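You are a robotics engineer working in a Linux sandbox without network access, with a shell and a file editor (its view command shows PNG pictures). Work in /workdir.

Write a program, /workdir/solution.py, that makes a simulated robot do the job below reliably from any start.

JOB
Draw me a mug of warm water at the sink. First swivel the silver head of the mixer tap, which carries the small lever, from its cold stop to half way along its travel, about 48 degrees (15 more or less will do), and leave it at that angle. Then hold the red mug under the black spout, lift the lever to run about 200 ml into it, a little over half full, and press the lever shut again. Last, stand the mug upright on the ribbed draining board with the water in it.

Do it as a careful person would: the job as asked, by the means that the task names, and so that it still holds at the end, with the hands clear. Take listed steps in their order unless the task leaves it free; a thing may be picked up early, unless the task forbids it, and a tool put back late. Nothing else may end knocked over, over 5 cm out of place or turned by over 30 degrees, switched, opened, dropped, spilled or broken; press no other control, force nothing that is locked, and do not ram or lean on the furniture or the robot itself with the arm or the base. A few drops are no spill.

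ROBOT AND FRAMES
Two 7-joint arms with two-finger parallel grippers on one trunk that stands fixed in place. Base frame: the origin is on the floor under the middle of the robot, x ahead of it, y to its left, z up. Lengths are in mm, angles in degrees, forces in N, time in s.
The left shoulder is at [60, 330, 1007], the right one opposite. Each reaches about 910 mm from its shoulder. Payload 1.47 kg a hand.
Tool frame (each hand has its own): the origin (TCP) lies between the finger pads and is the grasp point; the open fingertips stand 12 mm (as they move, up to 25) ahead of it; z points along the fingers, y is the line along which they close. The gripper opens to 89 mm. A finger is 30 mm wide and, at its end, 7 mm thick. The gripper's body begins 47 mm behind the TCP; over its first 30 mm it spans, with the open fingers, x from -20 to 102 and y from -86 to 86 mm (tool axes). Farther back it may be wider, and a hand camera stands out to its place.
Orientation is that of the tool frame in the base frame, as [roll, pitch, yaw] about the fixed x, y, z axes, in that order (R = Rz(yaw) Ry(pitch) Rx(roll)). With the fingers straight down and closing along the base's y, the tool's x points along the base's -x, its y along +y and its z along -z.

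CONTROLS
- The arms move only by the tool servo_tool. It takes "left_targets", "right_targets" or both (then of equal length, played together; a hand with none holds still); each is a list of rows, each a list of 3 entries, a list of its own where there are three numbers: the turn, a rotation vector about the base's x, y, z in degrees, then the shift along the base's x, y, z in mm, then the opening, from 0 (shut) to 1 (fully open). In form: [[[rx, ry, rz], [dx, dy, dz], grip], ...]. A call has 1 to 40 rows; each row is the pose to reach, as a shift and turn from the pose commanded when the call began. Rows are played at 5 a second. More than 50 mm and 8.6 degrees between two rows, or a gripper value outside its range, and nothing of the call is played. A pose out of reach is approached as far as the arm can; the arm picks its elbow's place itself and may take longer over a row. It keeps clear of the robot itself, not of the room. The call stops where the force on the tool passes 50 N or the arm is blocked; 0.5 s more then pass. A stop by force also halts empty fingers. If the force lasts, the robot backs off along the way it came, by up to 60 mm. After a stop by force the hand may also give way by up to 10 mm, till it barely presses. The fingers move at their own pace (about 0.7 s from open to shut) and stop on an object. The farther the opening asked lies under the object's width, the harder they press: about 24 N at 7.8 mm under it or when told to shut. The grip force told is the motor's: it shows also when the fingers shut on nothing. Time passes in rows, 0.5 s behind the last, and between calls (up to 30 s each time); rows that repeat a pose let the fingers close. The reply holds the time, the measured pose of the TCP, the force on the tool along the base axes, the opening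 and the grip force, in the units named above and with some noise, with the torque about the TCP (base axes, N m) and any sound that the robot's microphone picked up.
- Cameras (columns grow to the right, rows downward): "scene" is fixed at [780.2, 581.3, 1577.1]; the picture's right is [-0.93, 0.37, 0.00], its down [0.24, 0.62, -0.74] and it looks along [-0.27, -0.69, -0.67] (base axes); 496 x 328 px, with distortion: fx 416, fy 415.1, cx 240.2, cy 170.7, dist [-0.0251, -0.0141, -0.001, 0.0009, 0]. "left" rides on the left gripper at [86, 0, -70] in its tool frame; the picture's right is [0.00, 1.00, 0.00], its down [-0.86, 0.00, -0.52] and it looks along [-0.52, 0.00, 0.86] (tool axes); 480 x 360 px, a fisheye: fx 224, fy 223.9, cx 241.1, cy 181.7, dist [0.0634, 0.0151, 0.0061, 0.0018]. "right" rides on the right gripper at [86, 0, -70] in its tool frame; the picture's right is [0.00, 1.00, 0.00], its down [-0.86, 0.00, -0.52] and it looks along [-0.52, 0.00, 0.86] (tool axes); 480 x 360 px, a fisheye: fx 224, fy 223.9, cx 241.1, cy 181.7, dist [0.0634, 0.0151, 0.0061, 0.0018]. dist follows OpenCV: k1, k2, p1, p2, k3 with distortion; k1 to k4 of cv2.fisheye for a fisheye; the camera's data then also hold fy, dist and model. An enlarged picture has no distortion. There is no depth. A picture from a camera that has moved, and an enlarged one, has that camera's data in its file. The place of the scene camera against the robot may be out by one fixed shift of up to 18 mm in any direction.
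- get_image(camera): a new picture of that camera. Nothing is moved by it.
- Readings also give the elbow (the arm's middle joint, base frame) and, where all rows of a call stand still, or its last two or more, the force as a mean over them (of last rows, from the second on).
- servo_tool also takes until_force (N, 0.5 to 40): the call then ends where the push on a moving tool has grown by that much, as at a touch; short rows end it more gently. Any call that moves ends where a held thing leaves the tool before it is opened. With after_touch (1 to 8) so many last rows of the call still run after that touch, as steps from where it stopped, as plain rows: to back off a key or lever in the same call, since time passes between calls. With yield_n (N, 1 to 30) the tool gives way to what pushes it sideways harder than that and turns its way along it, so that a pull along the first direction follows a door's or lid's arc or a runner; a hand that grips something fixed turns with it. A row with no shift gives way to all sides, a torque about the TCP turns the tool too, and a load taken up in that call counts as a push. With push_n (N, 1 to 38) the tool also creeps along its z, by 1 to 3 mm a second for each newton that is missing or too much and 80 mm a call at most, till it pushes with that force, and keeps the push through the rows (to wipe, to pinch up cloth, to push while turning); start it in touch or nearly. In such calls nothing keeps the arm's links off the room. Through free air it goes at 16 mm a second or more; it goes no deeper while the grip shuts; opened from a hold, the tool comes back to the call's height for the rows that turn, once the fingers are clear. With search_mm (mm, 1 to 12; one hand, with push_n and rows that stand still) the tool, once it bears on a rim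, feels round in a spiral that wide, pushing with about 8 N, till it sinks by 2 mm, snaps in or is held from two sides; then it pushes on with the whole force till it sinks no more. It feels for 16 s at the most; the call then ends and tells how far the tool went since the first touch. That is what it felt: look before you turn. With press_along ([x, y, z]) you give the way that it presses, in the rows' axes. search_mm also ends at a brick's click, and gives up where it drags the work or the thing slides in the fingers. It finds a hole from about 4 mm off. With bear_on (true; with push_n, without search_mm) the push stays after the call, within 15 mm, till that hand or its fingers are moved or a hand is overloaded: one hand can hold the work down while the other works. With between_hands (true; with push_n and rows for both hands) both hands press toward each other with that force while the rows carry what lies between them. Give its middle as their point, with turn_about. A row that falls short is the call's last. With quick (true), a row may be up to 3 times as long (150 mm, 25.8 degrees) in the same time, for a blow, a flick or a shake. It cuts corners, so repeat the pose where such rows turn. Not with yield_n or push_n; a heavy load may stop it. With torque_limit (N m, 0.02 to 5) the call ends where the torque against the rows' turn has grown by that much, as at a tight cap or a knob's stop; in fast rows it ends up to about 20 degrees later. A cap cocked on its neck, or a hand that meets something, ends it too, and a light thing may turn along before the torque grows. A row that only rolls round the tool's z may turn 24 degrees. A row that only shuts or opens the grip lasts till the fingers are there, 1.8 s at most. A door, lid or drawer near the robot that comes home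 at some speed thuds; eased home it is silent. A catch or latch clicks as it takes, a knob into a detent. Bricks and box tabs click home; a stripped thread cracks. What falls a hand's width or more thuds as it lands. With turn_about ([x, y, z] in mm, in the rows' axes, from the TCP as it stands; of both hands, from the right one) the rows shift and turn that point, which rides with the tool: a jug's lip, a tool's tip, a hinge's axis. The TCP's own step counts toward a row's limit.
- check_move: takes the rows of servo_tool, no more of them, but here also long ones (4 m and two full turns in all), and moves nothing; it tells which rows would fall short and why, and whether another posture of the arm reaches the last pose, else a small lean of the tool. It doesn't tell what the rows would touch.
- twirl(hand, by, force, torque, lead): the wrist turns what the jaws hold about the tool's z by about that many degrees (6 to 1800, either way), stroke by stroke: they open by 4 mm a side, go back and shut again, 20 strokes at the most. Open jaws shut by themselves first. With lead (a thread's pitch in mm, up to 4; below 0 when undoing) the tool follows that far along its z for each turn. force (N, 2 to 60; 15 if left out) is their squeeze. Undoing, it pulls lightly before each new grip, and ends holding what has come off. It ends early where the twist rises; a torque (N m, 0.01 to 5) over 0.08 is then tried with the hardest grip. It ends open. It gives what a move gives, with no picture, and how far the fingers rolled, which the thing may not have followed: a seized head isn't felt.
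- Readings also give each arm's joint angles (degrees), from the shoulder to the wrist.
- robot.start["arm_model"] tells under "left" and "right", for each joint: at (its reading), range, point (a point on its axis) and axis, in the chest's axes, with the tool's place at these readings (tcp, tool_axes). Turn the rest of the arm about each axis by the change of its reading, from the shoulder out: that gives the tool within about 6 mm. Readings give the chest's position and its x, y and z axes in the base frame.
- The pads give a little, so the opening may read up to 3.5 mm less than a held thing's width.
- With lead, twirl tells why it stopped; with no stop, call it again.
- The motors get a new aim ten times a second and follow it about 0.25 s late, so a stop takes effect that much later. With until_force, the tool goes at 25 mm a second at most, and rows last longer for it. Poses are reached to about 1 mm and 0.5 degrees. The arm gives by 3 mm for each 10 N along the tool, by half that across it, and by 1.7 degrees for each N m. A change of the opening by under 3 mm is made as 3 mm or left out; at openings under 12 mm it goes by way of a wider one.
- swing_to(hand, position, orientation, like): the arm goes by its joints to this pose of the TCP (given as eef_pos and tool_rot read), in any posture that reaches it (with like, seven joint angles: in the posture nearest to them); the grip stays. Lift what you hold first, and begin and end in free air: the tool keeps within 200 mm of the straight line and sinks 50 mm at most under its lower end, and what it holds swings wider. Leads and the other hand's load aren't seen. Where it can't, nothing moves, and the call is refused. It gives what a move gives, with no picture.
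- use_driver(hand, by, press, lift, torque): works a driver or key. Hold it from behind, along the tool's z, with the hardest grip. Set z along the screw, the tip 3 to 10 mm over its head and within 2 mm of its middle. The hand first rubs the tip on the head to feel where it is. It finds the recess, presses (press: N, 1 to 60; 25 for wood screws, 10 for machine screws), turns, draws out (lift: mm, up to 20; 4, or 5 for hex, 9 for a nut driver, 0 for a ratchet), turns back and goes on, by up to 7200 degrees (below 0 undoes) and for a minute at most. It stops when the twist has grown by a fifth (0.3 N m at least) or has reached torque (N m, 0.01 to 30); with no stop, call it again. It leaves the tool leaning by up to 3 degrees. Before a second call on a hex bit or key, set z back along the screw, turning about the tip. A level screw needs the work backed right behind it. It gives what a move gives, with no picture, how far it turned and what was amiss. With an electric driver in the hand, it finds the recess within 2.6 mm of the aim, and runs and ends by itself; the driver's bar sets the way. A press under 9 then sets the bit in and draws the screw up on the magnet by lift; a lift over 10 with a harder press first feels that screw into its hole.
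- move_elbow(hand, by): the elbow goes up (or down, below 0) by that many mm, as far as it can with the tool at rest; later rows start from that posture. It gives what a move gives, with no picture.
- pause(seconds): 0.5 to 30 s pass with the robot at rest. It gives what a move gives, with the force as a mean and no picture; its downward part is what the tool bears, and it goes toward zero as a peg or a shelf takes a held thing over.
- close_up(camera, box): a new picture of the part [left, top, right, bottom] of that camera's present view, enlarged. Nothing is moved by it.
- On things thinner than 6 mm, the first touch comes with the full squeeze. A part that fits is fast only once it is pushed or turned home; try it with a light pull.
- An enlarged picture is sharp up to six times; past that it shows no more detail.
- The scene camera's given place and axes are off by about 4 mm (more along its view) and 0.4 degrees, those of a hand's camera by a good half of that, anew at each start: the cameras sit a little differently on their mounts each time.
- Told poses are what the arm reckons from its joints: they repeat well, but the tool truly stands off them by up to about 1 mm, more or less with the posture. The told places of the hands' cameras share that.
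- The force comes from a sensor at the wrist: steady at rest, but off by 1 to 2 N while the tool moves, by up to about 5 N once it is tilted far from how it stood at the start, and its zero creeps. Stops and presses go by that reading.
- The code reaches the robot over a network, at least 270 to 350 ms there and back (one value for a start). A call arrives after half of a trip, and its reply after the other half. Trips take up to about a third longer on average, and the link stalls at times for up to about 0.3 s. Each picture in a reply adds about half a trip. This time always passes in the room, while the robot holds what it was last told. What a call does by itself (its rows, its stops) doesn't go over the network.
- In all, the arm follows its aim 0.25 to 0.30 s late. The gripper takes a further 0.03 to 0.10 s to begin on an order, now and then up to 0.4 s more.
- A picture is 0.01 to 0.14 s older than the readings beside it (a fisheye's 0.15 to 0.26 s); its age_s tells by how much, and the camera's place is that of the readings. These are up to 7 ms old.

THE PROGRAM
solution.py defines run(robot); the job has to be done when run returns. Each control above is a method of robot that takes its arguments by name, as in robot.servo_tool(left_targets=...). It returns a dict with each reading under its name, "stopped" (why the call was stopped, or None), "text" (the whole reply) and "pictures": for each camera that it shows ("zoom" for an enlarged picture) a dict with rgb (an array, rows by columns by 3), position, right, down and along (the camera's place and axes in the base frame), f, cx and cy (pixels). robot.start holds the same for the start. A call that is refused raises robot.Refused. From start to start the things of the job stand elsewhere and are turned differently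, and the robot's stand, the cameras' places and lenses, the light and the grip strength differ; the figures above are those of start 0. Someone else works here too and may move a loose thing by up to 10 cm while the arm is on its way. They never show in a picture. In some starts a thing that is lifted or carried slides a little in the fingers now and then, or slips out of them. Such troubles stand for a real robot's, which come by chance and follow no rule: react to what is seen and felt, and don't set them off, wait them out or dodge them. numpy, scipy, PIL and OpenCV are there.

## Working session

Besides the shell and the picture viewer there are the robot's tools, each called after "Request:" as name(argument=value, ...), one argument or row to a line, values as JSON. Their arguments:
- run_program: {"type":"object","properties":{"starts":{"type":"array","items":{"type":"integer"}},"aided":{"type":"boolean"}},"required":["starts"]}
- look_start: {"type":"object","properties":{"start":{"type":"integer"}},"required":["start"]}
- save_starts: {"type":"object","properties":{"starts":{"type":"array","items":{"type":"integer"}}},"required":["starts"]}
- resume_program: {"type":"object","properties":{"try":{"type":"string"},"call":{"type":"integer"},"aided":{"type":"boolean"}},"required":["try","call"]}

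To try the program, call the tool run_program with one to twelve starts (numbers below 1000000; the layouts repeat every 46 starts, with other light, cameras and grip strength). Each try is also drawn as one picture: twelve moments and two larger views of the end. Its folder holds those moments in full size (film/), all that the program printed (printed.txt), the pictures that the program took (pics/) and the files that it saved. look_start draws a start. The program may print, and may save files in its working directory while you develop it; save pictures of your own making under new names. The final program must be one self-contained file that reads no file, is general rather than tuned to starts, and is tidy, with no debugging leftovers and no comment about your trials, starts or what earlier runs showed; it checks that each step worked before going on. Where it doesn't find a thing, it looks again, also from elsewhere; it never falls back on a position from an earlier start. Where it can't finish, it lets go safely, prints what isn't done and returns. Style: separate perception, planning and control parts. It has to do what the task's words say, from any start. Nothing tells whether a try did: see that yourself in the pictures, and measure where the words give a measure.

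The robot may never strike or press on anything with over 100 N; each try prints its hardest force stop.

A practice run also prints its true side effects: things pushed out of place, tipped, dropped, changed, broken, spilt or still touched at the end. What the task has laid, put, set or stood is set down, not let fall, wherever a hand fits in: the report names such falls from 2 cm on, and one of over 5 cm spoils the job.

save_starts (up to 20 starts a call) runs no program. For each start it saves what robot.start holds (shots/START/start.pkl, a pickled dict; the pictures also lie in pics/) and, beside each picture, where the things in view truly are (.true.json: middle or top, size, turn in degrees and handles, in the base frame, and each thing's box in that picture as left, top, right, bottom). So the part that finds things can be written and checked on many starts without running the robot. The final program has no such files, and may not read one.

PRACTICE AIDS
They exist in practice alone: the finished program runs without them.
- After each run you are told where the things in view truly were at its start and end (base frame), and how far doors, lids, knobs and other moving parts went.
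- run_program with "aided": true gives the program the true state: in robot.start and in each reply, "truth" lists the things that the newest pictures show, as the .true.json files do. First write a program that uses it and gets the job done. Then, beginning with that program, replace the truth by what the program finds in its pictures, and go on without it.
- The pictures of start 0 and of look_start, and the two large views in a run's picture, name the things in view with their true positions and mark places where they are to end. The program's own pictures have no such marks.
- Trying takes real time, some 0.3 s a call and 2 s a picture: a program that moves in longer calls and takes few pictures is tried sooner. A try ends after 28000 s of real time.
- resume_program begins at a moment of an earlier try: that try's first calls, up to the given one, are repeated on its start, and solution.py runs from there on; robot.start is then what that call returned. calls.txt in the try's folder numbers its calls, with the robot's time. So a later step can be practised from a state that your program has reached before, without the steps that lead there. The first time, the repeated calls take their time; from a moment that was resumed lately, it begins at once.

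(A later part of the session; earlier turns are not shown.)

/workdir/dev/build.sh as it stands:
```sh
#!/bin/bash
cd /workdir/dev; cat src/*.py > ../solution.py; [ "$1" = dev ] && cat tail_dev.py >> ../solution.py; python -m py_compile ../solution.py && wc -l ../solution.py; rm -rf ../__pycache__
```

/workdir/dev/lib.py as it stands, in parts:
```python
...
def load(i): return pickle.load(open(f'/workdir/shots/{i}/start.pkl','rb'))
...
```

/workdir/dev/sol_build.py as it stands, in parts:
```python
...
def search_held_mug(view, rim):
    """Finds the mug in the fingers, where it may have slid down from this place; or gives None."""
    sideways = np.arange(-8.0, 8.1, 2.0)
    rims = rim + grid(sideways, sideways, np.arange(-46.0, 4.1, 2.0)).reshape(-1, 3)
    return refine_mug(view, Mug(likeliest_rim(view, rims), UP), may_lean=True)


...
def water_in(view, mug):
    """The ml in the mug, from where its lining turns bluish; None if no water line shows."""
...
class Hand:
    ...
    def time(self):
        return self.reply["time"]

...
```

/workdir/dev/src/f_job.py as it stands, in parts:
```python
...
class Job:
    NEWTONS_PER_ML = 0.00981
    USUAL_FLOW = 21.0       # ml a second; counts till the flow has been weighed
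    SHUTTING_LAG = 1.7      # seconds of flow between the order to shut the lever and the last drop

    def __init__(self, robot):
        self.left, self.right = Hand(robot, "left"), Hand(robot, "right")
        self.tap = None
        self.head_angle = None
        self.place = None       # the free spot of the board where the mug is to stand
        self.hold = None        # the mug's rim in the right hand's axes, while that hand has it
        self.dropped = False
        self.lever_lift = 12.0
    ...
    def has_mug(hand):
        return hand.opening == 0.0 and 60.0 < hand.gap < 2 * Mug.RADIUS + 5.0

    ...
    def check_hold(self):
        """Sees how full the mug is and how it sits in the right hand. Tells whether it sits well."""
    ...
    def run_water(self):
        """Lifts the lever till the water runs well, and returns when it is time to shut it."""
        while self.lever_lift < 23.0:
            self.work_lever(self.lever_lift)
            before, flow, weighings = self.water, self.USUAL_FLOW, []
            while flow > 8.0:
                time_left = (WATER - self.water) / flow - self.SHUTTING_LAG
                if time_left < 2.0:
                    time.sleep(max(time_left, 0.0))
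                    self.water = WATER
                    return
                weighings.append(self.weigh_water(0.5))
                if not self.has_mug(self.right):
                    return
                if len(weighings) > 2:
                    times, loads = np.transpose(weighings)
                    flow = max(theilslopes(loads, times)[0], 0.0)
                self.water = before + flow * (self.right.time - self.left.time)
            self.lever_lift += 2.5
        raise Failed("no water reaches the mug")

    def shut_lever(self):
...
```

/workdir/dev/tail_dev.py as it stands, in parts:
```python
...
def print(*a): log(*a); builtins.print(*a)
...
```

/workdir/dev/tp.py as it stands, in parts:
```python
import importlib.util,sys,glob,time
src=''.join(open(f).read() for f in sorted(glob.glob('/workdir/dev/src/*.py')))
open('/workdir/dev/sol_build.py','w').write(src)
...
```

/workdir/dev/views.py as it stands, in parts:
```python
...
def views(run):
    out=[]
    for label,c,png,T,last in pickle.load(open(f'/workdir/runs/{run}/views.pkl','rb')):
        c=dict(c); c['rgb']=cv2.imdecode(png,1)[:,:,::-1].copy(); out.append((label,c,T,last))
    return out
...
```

Request:
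run_program(
  starts=[26,27,28,29,30,31,32,33,34,35,36,37],
  aided=true,
)

```text
start 26: the program ran to its end; ended at 170 s after 98 calls; force stops 0; side effects: none; picture: runs/016_start26/film.png
truly, at the start (base frame, mm): tap heat knob middle [797.0, -111.0, 926.0], turned to -0.0 degrees (shut 0.0, open 95.0); mug middle [406.0, -21.0, 907.0], turned -112.0 degrees; draining board top [465.0, 85.0, 860.0], turned -90.0 degrees; tap spout middle [743.0, -164.0, 1106.0], turned to 0.0 degrees (shut -100.0, open 60.0); sponge middle [633.0, 36.0, 880.0]
truly, at the end (base frame, mm): tap heat knob middle [797.0, -111.0, 926.0], turned to 50.0 degrees (shut 0.0, open 95.0); mug middle [477.0, 143.0, 907.0], turned 49.0 degrees; draining board top [465.0, 85.0, 860.0], turned -90.0 degrees; small burner cap middle [505.0, 399.0, 864.0], turned -90.0 degrees; pot lid middle [760.0, 399.0, 995.0], turned -90.0 degrees; pan support middle [505.0, 399.0, 862.0], turned -90.0 degrees; glass cooker lid middle [904.0, 549.0, 1171.0], turned to 90.0 degrees (shut 0.0, open 91.0); tap spout middle [743.0, -164.0, 1106.0], turned to 0.0 degrees (shut -100.0, open 60.0); large burner cap middle [505.0, 709.0, 864.0], turned -90.0 degrees; pan support middle [505.0, 709.0, 862.0], turned -90.0 degrees; belly pot middle [760.0, 399.0, 927.0], turned -138.0 degrees
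truly, parts that move: tap heat knob turns from 0 (shut) to 95 (open) degrees: -0 at the start, -0 to 51.7 on the way, 50 at the end; tap spout turns from -100 (shut) to 60 (open) degrees: 0 at the start, 0 to 0 on the way, 0 at the end; glass cooker lid turns from 0 (shut) to 91 (open) degrees: 90 at the start, 90 to 90 on the way, 90 at the end; tap lever turns from 0 (shut) to 30 (open) degrees: 0 at the start, 0 to 7.4 on the way, -0 at the end; dish spray trigger turns from 0 (shut) to 20 (open) degrees: -0 at the start, -0 to -0 on the way, -0 at the end; hand soap pump slides from 0 (shut) to 11 (open) mm: -0 at the start, -0 to -0 on the way, -0 at the end; oven knob turns from 0 (shut) to 240 (open) degrees: 0 at the start, 0 to 0 on the way, 0 at the end
The head stands 50 degrees from its cold stop.
Trying again: the mug has moved.
The mug stands on the draining board with 194 ml in it.

start 27: the program ran to its end; ended at 168 s after 94 calls; force stops 0; side effects: none; picture: runs/016_start27/film.png
truly, at the start (base frame, mm): tap heat knob middle [697.0, -11.0, 926.0], turned to -0.0 degrees (shut 0.0, open 95.0); mug middle [381.0, 134.0, 907.0], turned -171.0 degrees; draining board top [365.0, 185.0, 860.0], turned -90.0 degrees; tap spout middle [643.0, -64.0, 1106.0], turned to 0.0 degrees (shut -100.0, open 60.0); sponge middle [533.0, 136.0, 880.0]; sponge cloth middle [531.0, 126.0, 865.0], its own corners [[475.0, 217.0, 862.0], [469.0, 38.0, 862.0], [477.0, 39.0, 866.0], [483.0, 218.0, 866.0]], 53% lying open; small burner cap middle [405.0, 499.0, 864.0], turned -90.0 degrees; pan support middle [405.0, 499.0, 862.0], turned -90.0 degrees; tap lever middle [699.0, -53.0, 961.0], turned to 0.0 degrees (shut 0.0, open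 30.0); oven knob middle [237.0, 425.0, 790.0], turned to 0.0 degrees (shut 0.0, open 240.0)
truly, at the end (base frame, mm): tap heat knob middle [697.0, -11.0, 926.0], turned to 48.5 degrees (shut 0.0, open 95.0); mug middle [377.0, 229.0, 907.0], turned 62.0 degrees; draining board top [365.0, 185.0, 860.0], turned -90.0 degrees; pot lid middle [660.0, 499.0, 995.0], turned -90.0 degrees; glass cooker lid middle [804.0, 649.0, 1171.0], turned to 90.0 degrees (shut 0.0, open 91.0); belly pot middle [660.0, 499.0, 927.0], turned -138.0 degrees; small burner cap middle [405.0, 499.0, 864.0], turned -90.0 degrees; pan support middle [405.0, 499.0, 862.0], turned -90.0 degrees; tap spout middle [643.0, -64.0, 1106.0], turned to 0.0 degrees (shut -100.0, open 60.0); pan support middle [660.0, 499.0, 862.0], turned -90.0 degrees
truly, parts that move: tap heat knob turns from 0 (shut) to 95 (open) degrees: -0 at the start, -0 to 49.9 on the way, 48.5 at the end; tap spout turns from -100 (shut) to 60 (open) degrees: 0 at the start, 0 to 0 on the way, 0 at the end; tap lever turns from 0 (shut) to 30 (open) degrees: 0 at the start, 0 to 6.9 on the way, -0 at the end; oven knob turns from 0 (shut) to 240 (open) degrees: 0 at the start, 0 to 0 on the way, 0 at the end; glass cooker lid turns from 0 (shut) to 91 (open) degrees: 90 at the start, 90 to 90 on the way, 90 at the end; dish spray trigger turns from 0 (shut) to 20 (open) degrees: -0 at the start, -0 to -0 on the way, -0 at the end; hand soap pump slides from 0 (shut) to 11 (open) mm: -0 at the start, -0 to -0 on the way, -0 at the end
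The head stands 49 degrees from its cold stop.
Trying again: the mug has moved.
The mug stands on the draining board with 192 ml in it.

start 28: the program ran to its end; ended at 155 s after 90 calls; force stops 0; side effects: none; picture: runs/016_start28/film.png
truly, at the start (base frame, mm): tap heat knob middle [697.0, -111.0, 926.0], turned to -0.0 degrees (shut 0.0, open 95.0); mug middle [386.0, 24.0, 907.0], turned -10.0 degrees; draining board top [365.0, 85.0, 860.0], turned -90.0 degrees; tap spout middle [643.0, -164.0, 1106.0], turned to 0.0 degrees (shut -100.0, open 60.0); sponge middle [533.0, 36.0, 880.0]; sponge cloth middle [531.0, 26.0, 865.0], its own corners [[475.0, 117.0, 862.0], [469.0, -62.0, 862.0], [477.0, -61.0, 866.0], [483.0, 118.0, 866.0]], 53% lying open; small burner cap middle [405.0, 399.0, 864.0], turned -90.0 degrees; pan support middle [405.0, 399.0, 862.0], turned -90.0 degrees; pot lid middle [660.0, 399.0, 995.0], turned -90.0 degrees
truly, at the end (base frame, mm): tap heat knob middle [697.0, -111.0, 926.0], turned to 48.6 degrees (shut 0.0, open 95.0); mug middle [379.0, 160.0, 907.0], turned 57.0 degrees; draining board top [365.0, 85.0, 860.0], turned -90.0 degrees; glass cooker lid middle [804.0, 549.0, 1171.0], turned to 90.0 degrees (shut 0.0, open 91.0); pot lid middle [660.0, 399.0, 995.0], turned -90.0 degrees; tap spout middle [643.0, -164.0, 1106.0], turned to 0.0 degrees (shut -100.0, open 60.0); belly pot middle [660.0, 399.0, 927.0], turned -138.0 degrees; small burner cap middle [405.0, 399.0, 864.0], turned -90.0 degrees; pan support middle [405.0, 399.0, 862.0], turned -90.0 degrees; pan support middle [660.0, 399.0, 862.0], turned -90.0 degrees; large burner cap middle [405.0, 709.0, 864.0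], turned -90.0 degrees
truly, parts that move: tap heat knob turns from 0 (shut) to 95 (open) degrees: -0 at the start, -0 to 50.1 on the way, 48.6 at the end; tap spout turns from -100 (shut) to 60 (open) degrees: 0 at the start, 0 to 0 on the way, 0 at the end; glass cooker lid turns from 0 (shut) to 91 (open) degrees: 90 at the start, 90 to 90 on the way, 90 at the end; tap lever turns from 0 (shut) to 30 (open) degrees: 0 at the start, 0 to 7.4 on the way, -0 at the end; dish spray trigger turns from 0 (shut) to 20 (open) degrees: -0 at the start, -0 to -0 on the way, -0 at the end; hand soap pump slides from 0 (shut) to 11 (open) mm: -0 at the start, -0 to -0 on the way, -0 at the end; oven knob turns from 0 (shut) to 240 (open) degrees: 0 at the start, 0 to 0 on the way, 0 at the end
The head stands 49 degrees from its cold stop.
The mug stands on the draining board with 202 ml in it.

start 29: the program ran to its end; ended at 156 s after 86 calls; force stops 0; side effects: none; picture: runs/016_start29/film.png
truly, at the start (base frame, mm): tap heat knob middle [747.0, -60.0, 926.0], turned to -0.0 degrees (shut 0.0, open 95.0); mug middle [366.0, 128.0, 907.0], turned -178.0 degrees; draining board top [415.0, 135.0, 860.0], turned -90.0 degrees; sponge middle [583.0, 86.0, 880.0]; tap spout middle [693.0, -114.0, 1106.0], turned to 0.0 degrees (shut -100.0, open 60.0); sponge cloth middle [581.0, 76.0, 865.0], its own corners [[525.0, 167.0, 862.0], [519.0, -12.0, 862.0], [527.0, -10.0, 866.0], [533.0, 168.0, 866.0]], 53% lying open; small burner cap middle [455.0, 449.0, 864.0], turned -90.0 degrees; pan support middle [455.0, 449.0, 862.0], turned -90.0 degrees; oven knob middle [287.0, 375.0, 790.0], turned to 0.0 degrees (shut 0.0, open 240.0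)
truly, at the end (base frame, mm): tap heat knob middle [747.0, -60.0, 926.0], turned to 48.7 degrees (shut 0.0, open 95.0); mug middle [424.0, 195.0, 907.0], turned 55.0 degrees; draining board top [415.0, 135.0, 860.0], turned -90.0 degrees; pot lid middle [710.0, 449.0, 995.0], turned -90.0 degrees; small burner cap middle [455.0, 449.0, 864.0], turned -90.0 degrees; glass cooker lid middle [854.0, 599.0, 1171.0], turned to 90.0 degrees (shut 0.0, open 91.0); pan support middle [455.0, 449.0, 862.0], turned -90.0 degrees; belly pot middle [710.0, 449.0, 927.0], turned -138.0 degrees; tap spout middle [693.0, -114.0, 1106.0], turned to 0.0 degrees (shut -100.0, open 60.0)
truly, parts that move: tap heat knob turns from 0 (shut) to 95 (open) degrees: -0 at the start, -0 to 50.1 on the way, 48.7 at the end; tap spout turns from -100 (shut) to 60 (open) degrees: 0 at the start, 0 to 0 on the way, 0 at the end; oven knob turns from 0 (shut) to 240 (open) degrees: 0 at the start, 0 to 0 on the way, 0 at the end; glass cooker lid turns from 0 (shut) to 91 (open) degrees: 90 at the start, 90 to 90 on the way, 90 at the end; tap lever turns from 0 (shut) to 30 (open) degrees: 0 at the start, 0 to 7.2 on the way, 0 at the end; dish spray trigger turns from 0 (shut) to 20 (open) degrees: -0 at the start, -0 to -0 on the way, -0 at the end; hand soap pump slides from 0 (shut) to 11 (open) mm: -0 at the start, -0 to -0 on the way, -0 at the end
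The head stands 49 degrees from its cold stop.
The mug stands on the draining board with 196 ml in it.

start 30: the program ran to its end; ended at 201 s after 115 calls; force stops 0; side effects: none; picture: runs/016_start30/film.png
truly, at the start (base frame, mm): tap heat knob middle [797.0, -111.0, 926.0], turned to -0.0 degrees (shut 0.0, open 95.0); mug middle [453.0, 56.0, 907.0], turned -76.0 degrees; draining board top [465.0, 85.0, 860.0], turned -90.0 degrees; tap spout middle [743.0, -164.0, 1106.0], turned to 0.0 degrees (shut -100.0, open 60.0); sponge middle [633.0, 36.0, 880.0]; sponge cloth middle [631.0, 26.0, 865.0], its own corners [[575.0, 117.0, 862.0], [569.0, -62.0, 862.0], [577.0, -61.0, 866.0], [583.0, 118.0, 866.0]], 53% lying open
truly, at the end (base frame, mm): tap heat knob middle [797.0, -111.0, 926.0], turned to 48.6 degrees (shut 0.0, open 95.0); mug middle [478.0, 153.0, 907.0], turned 49.0 degrees; draining board top [465.0, 85.0, 860.0], turned -90.0 degrees; small burner cap middle [505.0, 399.0, 864.0], turned -90.0 degrees; pot lid middle [760.0, 399.0, 995.0], turned -90.0 degrees; pan support middle [505.0, 399.0, 862.0], turned -90.0 degrees; glass cooker lid middle [904.0, 549.0, 1171.0], turned to 90.0 degrees (shut 0.0, open 91.0); tap spout middle [743.0, -164.0, 1106.0], turned to 0.0 degrees (shut -100.0, open 60.0); large burner cap middle [505.0, 709.0, 864.0], turned -90.0 degrees; pan support middle [505.0, 709.0, 862.0], turned -90.0 degrees; belly pot middle [760.0, 399.0, 927.0], turned -138.0 degrees
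truly, parts that move: tap heat knob turns from 0 (shut) to 95 (open) degrees: -0 at the start, -0 to 50.3 on the way, 48.6 at the end; tap spout turns from -100 (shut) to 60 (open) degrees: 0 at the start, 0 to 0 on the way, 0 at the end; glass cooker lid turns from 0 (shut) to 91 (open) degrees: 90 at the start, 90 to 90 on the way, 90 at the end; tap lever turns from 0 (shut) to 30 (open) degrees: 0 at the start, 0 to 7.7 on the way, -0 at the end; dish spray trigger turns from 0 (shut) to 20 (open) degrees: -0 at the start, -0 to -0 on the way, -0 at the end; hand soap pump slides from 0 (shut) to 11 (open) mm: -0 at the start, -0 to -0 on the way, -0 at the end; oven knob turns from 0 (shut) to 240 (open) degrees: 0 at the start, 0 to 0 on the way, 0 at the end
The head stands 49 degrees from its cold stop.
Trying again: the mug has slid in the fingers.
The mug stands on the draining board with 204 ml in it.

start 31: the program ran to its end; ended at 177 s after 97 calls; force stops 0; side effects: tea towel is still touched; picture: runs/016_start31/film.png
truly, at the start (base frame, mm): tap heat knob middle [797.0, -60.0, 926.0], turned to -0.0 degrees (shut 0.0, open 95.0); mug middle [503.0, 58.0, 907.0], turned -85.0 degrees; draining board top [465.0, 135.0, 860.0], turned -90.0 degrees; sponge middle [633.0, 86.0, 880.0]; sponge cloth middle [631.0, 76.0, 865.0], its own corners [[575.0, 167.0, 862.0], [569.0, -12.0, 862.0], [577.0, -10.0, 866.0], [583.0, 168.0, 866.0]], 53% lying open; tap spout middle [743.0, -114.0, 1106.0], turned to 0.0 degrees (shut -100.0, open 60.0); oven knob middle [337.0, 375.0, 790.0], turned to 0.0 degrees (shut 0.0, open 240.0)
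truly, at the end (base frame, mm): tap heat knob middle [797.0, -60.0, 926.0], turned to 49.4 degrees (shut 0.0, open 95.0); mug middle [477.0, 158.0, 907.0], turned 48.0 degrees; draining board top [465.0, 135.0, 860.0], turned -90.0 degrees; small burner cap middle [505.0, 449.0, 864.0], turned -90.0 degrees; pot lid middle [760.0, 449.0, 995.0], turned -90.0 degrees; pan support middle [505.0, 449.0, 862.0], turned -90.0 degrees; belly pot middle [760.0, 449.0, 927.0], turned -138.0 degrees; glass cooker lid middle [904.0, 599.0, 1171.0], turned to 90.0 degrees (shut 0.0, open 91.0)
truly, parts that move: tap heat knob turns from 0 (shut) to 95 (open) degrees: -0 at the start, -0 to 50.8 on the way, 49.4 at the end; tap spout turns from -100 (shut) to 60 (open) degrees: 0 at the start, 0 to 0 on the way, 0 at the end; oven knob turns from 0 (shut) to 240 (open) degrees: 0 at the start, 0 to 0 on the way, 0 at the end; tap lever turns from 0 (shut) to 30 (open) degrees: 0 at the start, 0 to 7.6 on the way, 0 at the end; dish spray trigger turns from 0 (shut) to 20 (open) degrees: -0 at the start, -0 to -0 on the way, -0 at the end; hand soap pump slides from 0 (shut) to 11 (open) mm: -0 at the start, -0 to -0 on the way, -0 at the end; glass cooker lid turns from 0 (shut) to 91 (open) degrees: 90 at the start, 90 to 90 on the way, 90 at the end
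The head stands 50 degrees from its cold stop.
Trying again: the mug has moved.
The mug stands on the draining board with 198 ml in it.

start 32: the program ran to its end; ended at 167 s after 98 calls; force stops 0; side effects: none; picture: runs/016_start32/film.png
truly, at the start (base frame, mm): tap heat knob middle [747.0, -111.0, 926.0], turned to -0.0 degrees (shut 0.0, open 95.0); mug middle [362.0, 182.0, 907.0], turned -39.0 degrees; draining board top [415.0, 85.0, 860.0], turned -90.0 degrees; tap spout middle [693.0, -164.0, 1106.0], turned to 0.0 degrees (shut -100.0, open 60.0); sponge middle [583.0, 36.0, 880.0]; sponge cloth middle [581.0, 26.0, 865.0], its own corners [[525.0, 117.0, 862.0], [519.0, -62.0, 862.0], [527.0, -61.0, 866.0], [533.0, 118.0, 866.0]], 53% lying open
truly, at the end (base frame, mm): tap heat knob middle [747.0, -111.0, 926.0], turned to 49.7 degrees (shut 0.0, open 95.0); mug middle [430.0, 160.0, 907.0], turned 53.0 degrees; draining board top [415.0, 85.0, 860.0], turned -90.0 degrees; pot lid middle [710.0, 399.0, 995.0], turned -90.0 degrees; glass cooker lid middle [854.0, 549.0, 1171.0], turned to 90.0 degrees (shut 0.0, open 91.0); tap spout middle [693.0, -164.0, 1106.0], turned to 0.0 degrees (shut -100.0, open 60.0); small burner cap middle [455.0, 399.0, 864.0], turned -90.0 degrees; pan support middle [455.0, 399.0, 862.0], turned -90.0 degrees; belly pot middle [710.0, 399.0, 927.0], turned -138.0 degrees; large burner cap middle [455.0, 709.0, 864.0], turned -90.0 degrees; pan support middle [455.0, 709.0, 862.0], turned -90.0 degrees
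truly, parts that move: tap heat knob turns from 0 (shut) to 95 (open) degrees: -0 at the start, -0 to 51.4 on the way, 49.7 at the end; tap spout turns from -100 (shut) to 60 (open) degrees: 0 at the start, 0 to 0 on the way, 0 at the end; glass cooker lid turns from 0 (shut) to 91 (open) degrees: 90 at the start, 90 to 90 on the way, 90 at the end; tap lever turns from 0 (shut) to 30 (open) degrees: 0 at the start, 0 to 7.2 on the way, -0 at the end; dish spray trigger turns from 0 (shut) to 20 (open) degrees: -0 at the start, -0 to -0 on the way, -0 at the end; hand soap pump slides from 0 (shut) to 11 (open) mm: -0 at the start, -0 to -0 on the way, -0 at the end; oven knob turns from 0 (shut) to 240 (open) degrees: 0 at the start, 0 to 0 on the way, 0 at the end; back right ring knob turns from 0 (shut) to 160 (open) degrees: 0 at the start, 0 to 0 on the way, 0 at the end
The head stands 50 degrees from its cold stop.
Trying again: the mug has moved.
The mug stands on the draining board with 208 ml in it.

start 33: the program ran to its end; ended at 156 s after 91 calls; force stops 0; side effects: none; picture: runs/016_start33/film.png
truly, at the start (base frame, mm): tap heat knob middle [797.0, -11.0, 926.0], turned to -0.0 degrees (shut 0.0, open 95.0); mug middle [472.0, 148.0, 907.0], turned -19.0 degrees; draining board top [465.0, 185.0, 860.0], turned -90.0 degrees; tap spout middle [743.0, -64.0, 1106.0], turned to 0.0 degrees (shut -100.0, open 60.0); sponge middle [633.0, 136.0, 880.0]; sponge cloth middle [631.0, 126.0, 865.0], its own corners [[575.0, 217.0, 862.0], [569.0, 38.0, 862.0], [577.0, 39.0, 866.0], [583.0, 218.0, 866.0]], 53% lying open
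truly, at the end (base frame, mm): tap heat knob middle [797.0, -11.0, 926.0], turned to 51.2 degrees (shut 0.0, open 95.0); mug middle [481.0, 154.0, 907.0], turned 48.0 degrees; draining board top [465.0, 185.0, 860.0], turned -90.0 degrees; small burner cap middle [505.0, 499.0, 864.0], turned -90.0 degrees; pot lid middle [760.0, 499.0, 995.0], turned -90.0 degrees; pan support middle [505.0, 499.0, 862.0], turned -90.0 degrees; belly pot middle [760.0, 499.0, 927.0], turned -138.0 degrees
truly, parts that move: tap heat knob turns from 0 (shut) to 95 (open) degrees: -0 at the start, -0 to 52.8 on the way, 51.2 at the end; tap spout turns from -100 (shut) to 60 (open) degrees: 0 at the start, 0 to 0 on the way, 0 at the end; tap lever turns from 0 (shut) to 30 (open) degrees: 0 at the start, 0 to 7.1 on the way, -0 at the end; dish spray trigger turns from 0 (shut) to 20 (open) degrees: -0 at the start, -0 to -0 on the way, -0 at the end; hand soap pump slides from 0 (shut) to 11 (open) mm: -0 at the start, -0 to -0 on the way, -0 at the end; oven knob turns from 0 (shut) to 240 (open) degrees: 0 at the start, 0 to 0 on the way, 0 at the end
The head stands 52 degrees from its cold stop.
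The mug stands on the draining board with 223 ml in it.

start 34: the program ran to its end; ended at 151 s after 86 calls; force stops 0; side effects: none; picture: runs/016_start34/film.png
truly, at the start (base frame, mm): tap heat knob middle [847.0, -61.0, 926.0], turned to -0.0 degrees (shut 0.0, open 95.0); mug middle [543.0, 39.0, 907.0], turned -91.0 degrees; draining board top [515.0, 135.0, 860.0], turned -90.0 degrees; sponge middle [683.0, 86.0, 880.0]; sponge cloth middle [681.0, 76.0, 865.0], its own corners [[625.0, 167.0, 862.0], [619.0, -12.0, 862.0], [627.0, -11.0, 866.0], [633.0, 168.0, 866.0]], 53% lying open
truly, at the end (base frame, mm): tap heat knob middle [847.0, -61.0, 926.0], turned to 48.1 degrees (shut 0.0, open 95.0); mug middle [530.0, 101.0, 907.0], turned 42.0 degrees; draining board top [515.0, 135.0, 860.0], turned -90.0 degrees; small burner cap middle [555.0, 449.0, 864.0], turned -90.0 degrees; pan support middle [555.0, 449.0, 862.0], turned -90.0 degrees; pot lid middle [810.0, 449.0, 995.0], turned -90.0 degrees
truly, parts that move: tap heat knob turns from 0 (shut) to 95 (open) degrees: -0 at the start, -0 to 49.4 on the way, 48.1 at the end; tap spout turns from -100 (shut) to 60 (open) degrees: 0 at the start, 0 to 0 on the way, 0 at the end; tap lever turns from 0 (shut) to 30 (open) degrees: 0 at the start, 0 to 7.3 on the way, 0 at the end; dish spray trigger turns from 0 (shut) to 20 (open) degrees: -0 at the start, -0 to -0 on the way, -0 at the end; hand soap pump slides from 0 (shut) to 11 (open) mm: -0 at the start, -0 to -0 on the way, -0 at the end; oven knob turns from 0 (shut) to 240 (open) degrees: 0 at the start, 0 to 0 on the way, 0 at the end
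The head stands 49 degrees from its cold stop.
The mug stands on the draining board with 204 ml in it.

start 35: the program ran to its end; ended at 151 s after 86 calls; force stops 0; side effects: none; picture: runs/016_start35/film.png
truly, at the start (base frame, mm): tap heat knob middle [697.0, -61.0, 926.0], turned to -0.0 degrees (shut 0.0, open 95.0); mug middle [361.0, 154.0, 907.0], turned -76.0 degrees; draining board top [365.0, 135.0, 860.0], turned -90.0 degrees; tap spout middle [643.0, -114.0, 1106.0], turned to 0.0 degrees (shut -100.0, open 60.0); sponge middle [533.0, 86.0, 880.0]; sponge cloth middle [531.0, 76.0, 865.0], its own corners [[475.0, 167.0, 862.0], [469.0, -12.0, 862.0], [477.0, -11.0, 866.0], [483.0, 168.0, 866.0]], 53% lying open; tap lever middle [699.0, -103.0, 961.0], turned to 0.0 degrees (shut 0.0, open 30.0)
truly, at the end (base frame, mm): tap heat knob middle [697.0, -61.0, 926.0], turned to 49.8 degrees (shut 0.0, open 95.0); mug middle [375.0, 209.0, 907.0], turned 59.0 degrees; draining board top [365.0, 135.0, 860.0], turned -90.0 degrees; pot lid middle [660.0, 449.0, 995.0], turned -90.0 degrees; glass cooker lid middle [804.0, 599.0, 1171.0], turned to 90.0 degrees (shut 0.0, open 91.0); tap spout middle [643.0, -114.0, 1106.0], turned to 0.0 degrees (shut -100.0, open 60.0); belly pot middle [660.0, 449.0, 927.0], turned -138.0 degrees; small burner cap middle [405.0, 449.0, 864.0], turned -90.0 degrees; pan support middle [405.0, 449.0, 862.0], turned -90.0 degrees; pan support middle [660.0, 449.0, 862.0], turned -90.0 degrees
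truly, parts that move: tap heat knob turns from 0 (shut) to 95 (open) degrees: -0 at the start, -0 to 50.9 on the way, 49.8 at the end; tap spout turns from -100 (shut) to 60 (open) degrees: 0 at the start, 0 to 0 on the way, 0 at the end; tap lever turns from 0 (shut) to 30 (open) degrees: 0 at the start, 0 to 7.5 on the way, -0 at the end; glass cooker lid turns from 0 (shut) to 91 (open) degrees: 90 at the start, 90 to 90 on the way, 90 at the end; dish spray trigger turns from 0 (shut) to 20 (open) degrees: -0 at the start, -0 to -0 on the way, -0 at the end; hand soap pump slides from 0 (shut) to 11 (open) mm: -0 at the start, -0 to -0 on the way, -0 at the end; oven knob turns from 0 (shut) to 240 (open) degrees: 0 at the start, 0 to 0 on the way, 0 at the end
The head stands 50 degrees from its cold stop.
The mug stands on the draining board with 198 ml in it.

start 36: the program ran to its end; ended at 152 s after 86 calls; force stops 0; side effects: none; picture: runs/016_start36/film.png
truly, at the start (base frame, mm): tap heat knob middle [697.0, -10.0, 926.0], turned to -0.0 degrees (shut 0.0, open 95.0); mug middle [389.0, 198.0, 907.0], turned -87.0 degrees; draining board top [365.0, 185.0, 860.0], turned -90.0 degrees; tap spout middle [643.0, -64.0, 1106.0], turned to 0.0 degrees (shut -100.0, open 60.0); sponge middle [533.0, 136.0, 880.0]; sponge cloth middle [531.0, 126.0, 865.0], its own corners [[475.0, 217.0, 862.0], [469.0, 38.0, 862.0], [477.0, 40.0, 866.0], [483.0, 218.0, 866.0]], 53% lying open; tap lever middle [699.0, -53.0, 961.0], turned to 0.0 degrees (shut 0.0, open 30.0)
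truly, at the end (base frame, mm): tap heat knob middle [697.0, -10.0, 926.0], turned to 48.9 degrees (shut 0.0, open 95.0); mug middle [376.0, 228.0, 907.0], turned 60.0 degrees; draining board top [365.0, 185.0, 860.0], turned -90.0 degrees; pot lid middle [660.0, 499.0, 995.0], turned -90.0 degrees; glass cooker lid middle [804.0, 649.0, 1171.0], turned to 90.0 degrees (shut 0.0, open 91.0); belly pot middle [660.0, 499.0, 927.0], turned -138.0 degrees; small burner cap middle [405.0, 499.0, 864.0], turned -90.0 degrees; pan support middle [405.0, 499.0, 862.0], turned -90.0 degrees; tap spout middle [643.0, -64.0, 1106.0], turned to 0.0 degrees (shut -100.0, open 60.0); pan support middle [660.0, 499.0, 862.0], turned -90.0 degrees
truly, parts that move: tap heat knob turns from 0 (shut) to 95 (open) degrees: -0 at the start, -0 to 49.9 on the way, 48.9 at the end; tap spout turns from -100 (shut) to 60 (open) degrees: 0 at the start, 0 to 0 on the way, 0 at the end; tap lever turns from 0 (shut) to 30 (open) degrees: 0 at the start, 0 to 7.5 on the way, -0 at the end; glass cooker lid turns from 0 (shut) to 91 (open) degrees: 90 at the start, 90 to 90 on the way, 90 at the end; dish spray trigger turns from 0 (shut) to 20 (open) degrees: -0 at the start, -0 to -0 on the way, -0 at the end; hand soap pump slides from 0 (shut) to 11 (open) mm: -0 at the start, -0 to -0 on the way, -0 at the end; oven knob turns from 0 (shut) to 240 (open) degrees: 0 at the start, 0 to 0 on the way, 0 at the end
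The head stands 49 degrees from its cold stop.
The mug stands on the draining board with 190 ml in it.

start 37: the program ran to its end; ended at 155 s after 86 calls; force stops 0; side effects: none; picture: runs/016_start37/film.png
truly, at the start (base frame, mm): tap heat knob middle [747.0, -61.0, 926.0], turned to -0.0 degrees (shut 0.0, open 95.0); mug middle [397.0, 179.0, 907.0], turned -64.0 degrees; draining board top [415.0, 135.0, 860.0], turned -90.0 degrees; tap spout middle [693.0, -114.0, 1106.0], turned to 0.0 degrees (shut -100.0, open 60.0); sponge middle [583.0, 86.0, 880.0]; sponge cloth middle [581.0, 76.0, 865.0], its own corners [[525.0, 167.0, 862.0], [519.0, -12.0, 862.0], [527.0, -11.0, 866.0], [533.0, 168.0, 866.0]], 53% lying open; small burner cap middle [455.0, 449.0, 864.0], turned -90.0 degrees; tap lever middle [749.0, -104.0, 961.0], turned to 0.0 degrees (shut 0.0, open 30.0); pan support middle [455.0, 449.0, 862.0], turned -90.0 degrees; oven knob middle [287.0, 375.0, 790.0], turned to 0.0 degrees (shut 0.0, open 240.0)
truly, at the end (base frame, mm): tap heat knob middle [747.0, -61.0, 926.0], turned to 49.3 degrees (shut 0.0, open 95.0); mug middle [428.0, 194.0, 907.0], turned 55.0 degrees; draining board top [415.0, 135.0, 860.0], turned -90.0 degrees; pot lid middle [710.0, 449.0, 995.0], turned -90.0 degrees; small burner cap middle [455.0, 449.0, 864.0], turned -90.0 degrees; glass cooker lid middle [854.0, 599.0, 1171.0], turned to 90.0 degrees (shut 0.0, open 91.0); pan support middle [455.0, 449.0, 862.0], turned -90.0 degrees; belly pot middle [710.0, 449.0, 927.0], turned -138.0 degrees; tap spout middle [693.0, -114.0, 1106.0], turned to 0.0 degrees (shut -100.0, open 60.0)
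truly, parts that move: tap heat knob turns from 0 (shut) to 95 (open) degrees: -0 at the start, -0 to 50.4 on the way, 49.3 at the end; tap spout turns from -100 (shut) to 60 (open) degrees: 0 at the start, 0 to 0 on the way, 0 at the end; tap lever turns from 0 (shut) to 30 (open) degrees: 0 at the start, 0 to 7.2 on the way, -0 at the end; oven knob turns from 0 (shut) to 240 (open) degrees: 0 at the start, 0 to 0 on the way, 0 at the end; glass cooker lid turns from 0 (shut) to 91 (open) degrees: 90 at the start, 90 to 90 on the way, 90 at the end; dish spray trigger turns from 0 (shut) to 20 (open) degrees: -0 at the start, -0 to -0 on the way, -0 at the end; hand soap pump slides from 0 (shut) to 11 (open) mm: -0 at the start, -0 to -0 on the way, -0 at the end
The head stands 49 degrees from its cold stop.
The mug stands on the draining board with 194 ml in it.
```

View /workdir/runs/016_start31/film.png

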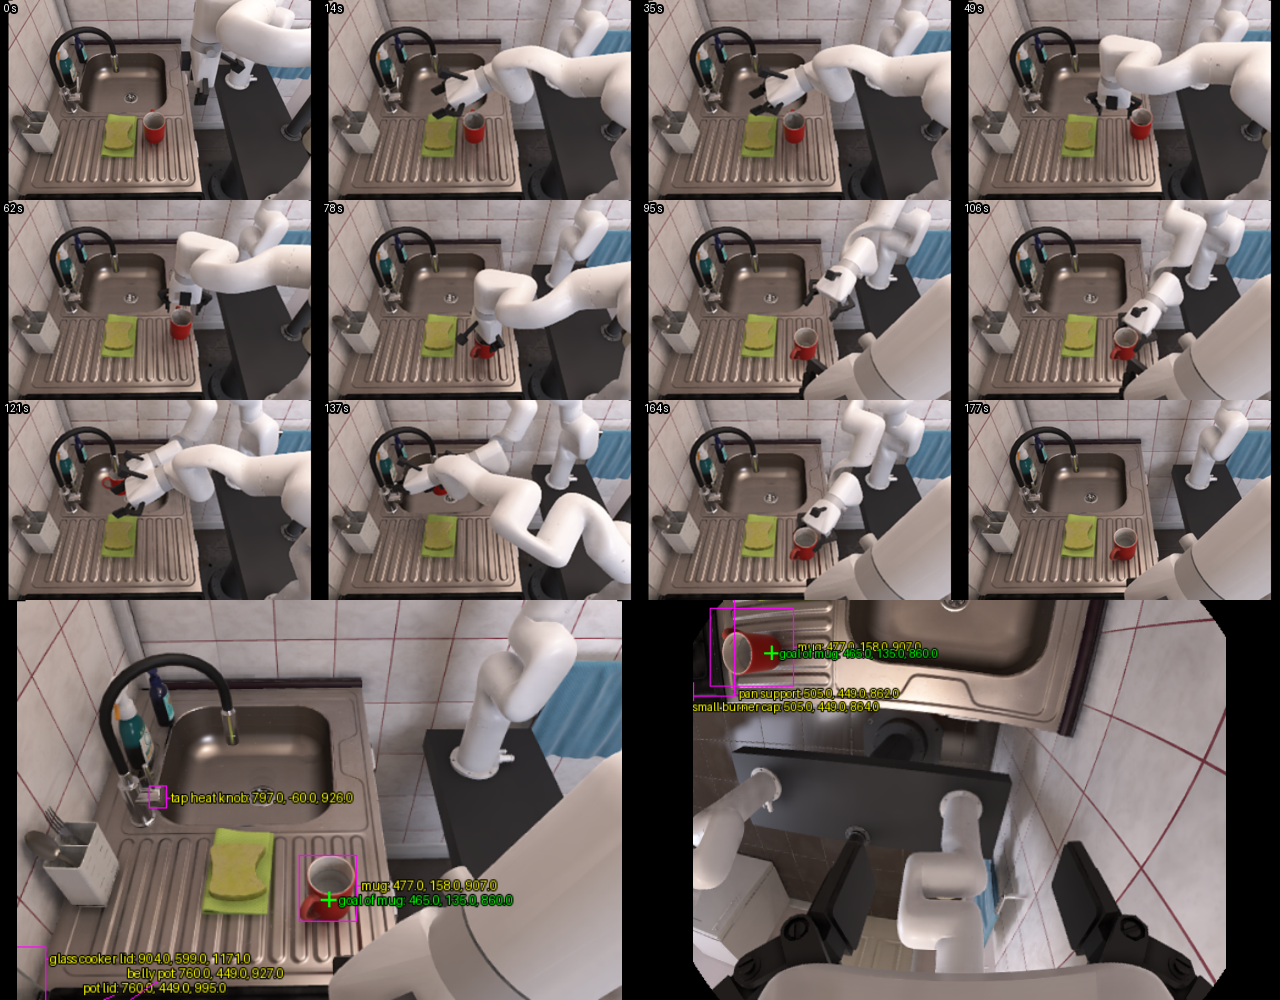

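```bash
cd /workdir/runs; for s in 33 36 32; do echo "== $s"; grep -B2 -A3 'weigh_water' 016_start$s/log.txt | sed -e 's/ q \[.*\]//' | cut -c1-120; done; python - <<'EOF'
import json,glob
for s in range(46):
    for f in glob.glob(f'/workdir/shots/{s}/pics/*.true.json'):
        t=[t for t in json.load(open(f))['things'] if 'towel' in t['name']]
        if t: print(s,f[-20:],t[0].get('centre'),t[0].get('corners'),t[0].get('top_z')); break
EOF
```

```text
== 33
  #66 servo l t109.7 [777.7, -6.8, 994.9] F [7.2, -3.3, 0.1] gap 9.9  
  #67 pause r t111.1 [638.8, -116.1, 926.5] F [-0.22, -0.7, -1.54] gap 77.2  
  weigh_water 157
  #68 pause r t112.5 [638.8, -116.1, 926.4] F [-0.26, -0.71, -1.78] gap 77.2  
  weigh_water 181
  #69 pause r t113.8 [638.8, -116.1, 926.4] F [-0.24, -0.71, -2.01] gap 77.2  
  weigh_water 205
  #70 pause r t115.1 [638.8, -116.1, 926.3] F [-0.21, -0.69, -2.24] gap 77.2  
  weigh_water 228
  #71 pause r t116.5 [638.8, -116.1, 926.3] F [-0.21, -0.7, -2.47] gap 77.2  
  weigh_water 252
  #72 pause r t117.8 [638.8, -116.1, 926.2] F [-0.23, -0.71, -2.72] gap 77.2  
  weigh_water 277
  #73 servo l t120.6 [787.4, -9.2, 995.6] F [-14.2, 3.6, 1.8] gap 9.9  
  #74 pause r t122.5 [638.4, -116.0, 926.5] F [-0.18, -0.8, -3.32] gap 77.2  
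  weigh_water 338
  #75 pause r t124.3 [638.4, -116.0, 926.6] F [-0.15, -0.83, -3.34] gap 77.2  
  weigh_water 340
  #76 pic right [51.1, -0.0, 0.0] ('mug', [644.0, -114.0], [862.0, 957.0], 19.0, 0)
  check_hold (True, array([31.4, -0.6, -5.2]), 219)
  #77 servo l t126.7 [787.5, -9.1, 995.4] F [0.0, 0.47, 0.3] gap 36.0  
== 36
  #62 servo l t108.6 [679.1, -11.1, 993.0] F [8.4, -2.9, 0.1] gap 9.5  
  #63 pause r t109.9 [540.7, -117.5, 922.7] F [-0.09, 0.32, -3.01] gap 76.8  
  weigh_water 307
  #64 pause r t111.3 [540.7, -117.5, 922.7] F [-0.14, 0.36, -3.28] gap 76.8  
  weigh_water 334
  #65 pause r t112.6 [540.7, -117.5, 922.6] F [-0.13, 0.38, -3.55] gap 76.8  
  weigh_water 362
  #66 pause r t113.9 [540.7, -117.5, 922.6] F [-0.11, 0.38, -3.85] gap 76.8  
  weigh_water 392
  #67 pause r t115.2 [540.8, -117.5, 922.5] F [-0.11, 0.37, -4.15] gap 76.8  
  weigh_water 423
  #68 servo l t117.5 [688.8, -12.5, 993.6] F [-10.6, 3.9, 2.6] gap 9.5  
  #69 pause r t119.3 [540.3, -117.3, 922.8] F [-0.19, 0.2, -4.73] gap 76.8  
  weigh_water 482
  #70 pause r t121.2 [540.4, -117.4, 922.8] F [-0.17, 0.22, -4.68] gap 76.8  
  weigh_water 477
  #71 pic right [48.8, -0.0, 0.0] ('mug', [545.0, -116.0], [859.0, 955.0], 24.0, 0)
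  check_hold (True, array([32.9, -0.2, -6.6]), 192)
  #72 servo l t123.6 [688.9, -12.7, 993.4] F [0.0, 0.26, 0.38] gap 35.5  
== 32
  #74 servo l t121.2 [728.6, -109.5, 992.1] F [8.7, -1.8, 0.5] gap 9.6  
  #75 pause r t122.5 [588.3, -216.8, 927.0] F [3.51, 1.87, -3.64] gap 77.1  
  weigh_water 371
  #76 pause r t123.9 [588.3, -216.8, 926.9] F [3.51, 1.85, -3.9] gap 77.1  
  weigh_water 398
  #77 pause r t125.2 [588.3, -216.8, 926.9] F [3.51, 1.84, -4.15] gap 77.1  
  weigh_water 423
  #78 pause r t126.5 [588.4, -216.8, 926.8] F [3.51, 1.84, -4.4] gap 77.1  
  weigh_water 449
  #79 pause r t127.8 [588.4, -216.8, 926.8] F [3.5, 1.86, -4.66] gap 77.1  
  weigh_water 475
  #80 servo l t131.4 [737.9, -112.0, 992.6] F [-9.8, 5.7, 1.4] gap 9.6  
  #81 pause r t133.2 [588.0, -216.6, 927.0] F [3.52, 1.84, -5.37] gap 77.1  
  weigh_water 547
  #82 pause r t135.0 [588.0, -216.6, 927.0] F [3.52, 1.86, -5.37] gap 77.1  
  weigh_water 547
  #83 pic right [49.5, -0.0, 0.0] ('mug', [593.0, -215.0], [858.0, 955.0], 12.0, 1)
  check_hold (True, array([29.2, -0.1, -4. ]), 210)
  #84 servo l t137.3 [738.1, -111.8, 992.4] F [1.25, 1.16, 0.33] gap 35.7  
```

```bash
cd /workdir/dev; python - <<'EOF'
def sub(f,a,b):
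    p='/workdir/dev/'+f; s=open(p).read(); assert s.count(a)==1,(f,a,s.count(a)); open(p,'w').write(s.replace(a,b))
sub('src/f_job.py','''                if not self.has_mug(self.right):
                    return
                if len(weighings) > 2:''','''                if len(weighings) > 2:''')
sub('src/f_job.py','''                self.water = before + flow * (self.right.time - self.left.time)
''','''                self.water = before + flow * (self.right.time - self.left.time)
                if not self.check_hold():
                    return
''')
sub('src/f_job.py','''        """Lifts the lever till the water runs well, and returns when it is time to shut it."""
''','''        """Lifts the lever till the water runs well, and returns when it is time to shut it.

        The flow is weighed. What it adds up to counts only as long as no water line shows.
        """
''')
sub('src/f_job.py','''    SHUTTING_LAG = 1.7      # seconds of flow between the order to shut the lever and the last drop
''','''    SHUTTING_LAG = 2.1      # seconds of flow between the last picture and the last drop
''')
EOF
./build.sh dev; python - <<'EOF'
import sys; sys.path.insert(0,'/workdir/dev')
from t_level3 import *
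V=views('016_start33'); l,c,T,last=[v for v in V if v[0]=='76r'][0]
t=time.process_time(); v=mk(c,last); mug=search_held_mug(v,v.tool.position+v.tool.axes@[31,0,-5]); print(water_in(v,mug),time.process_time()-t, c.get('age_s'))
EOF
```

```text
1114 ../solution.py
221.28593253723105 0.051092939000000004 0.202
```

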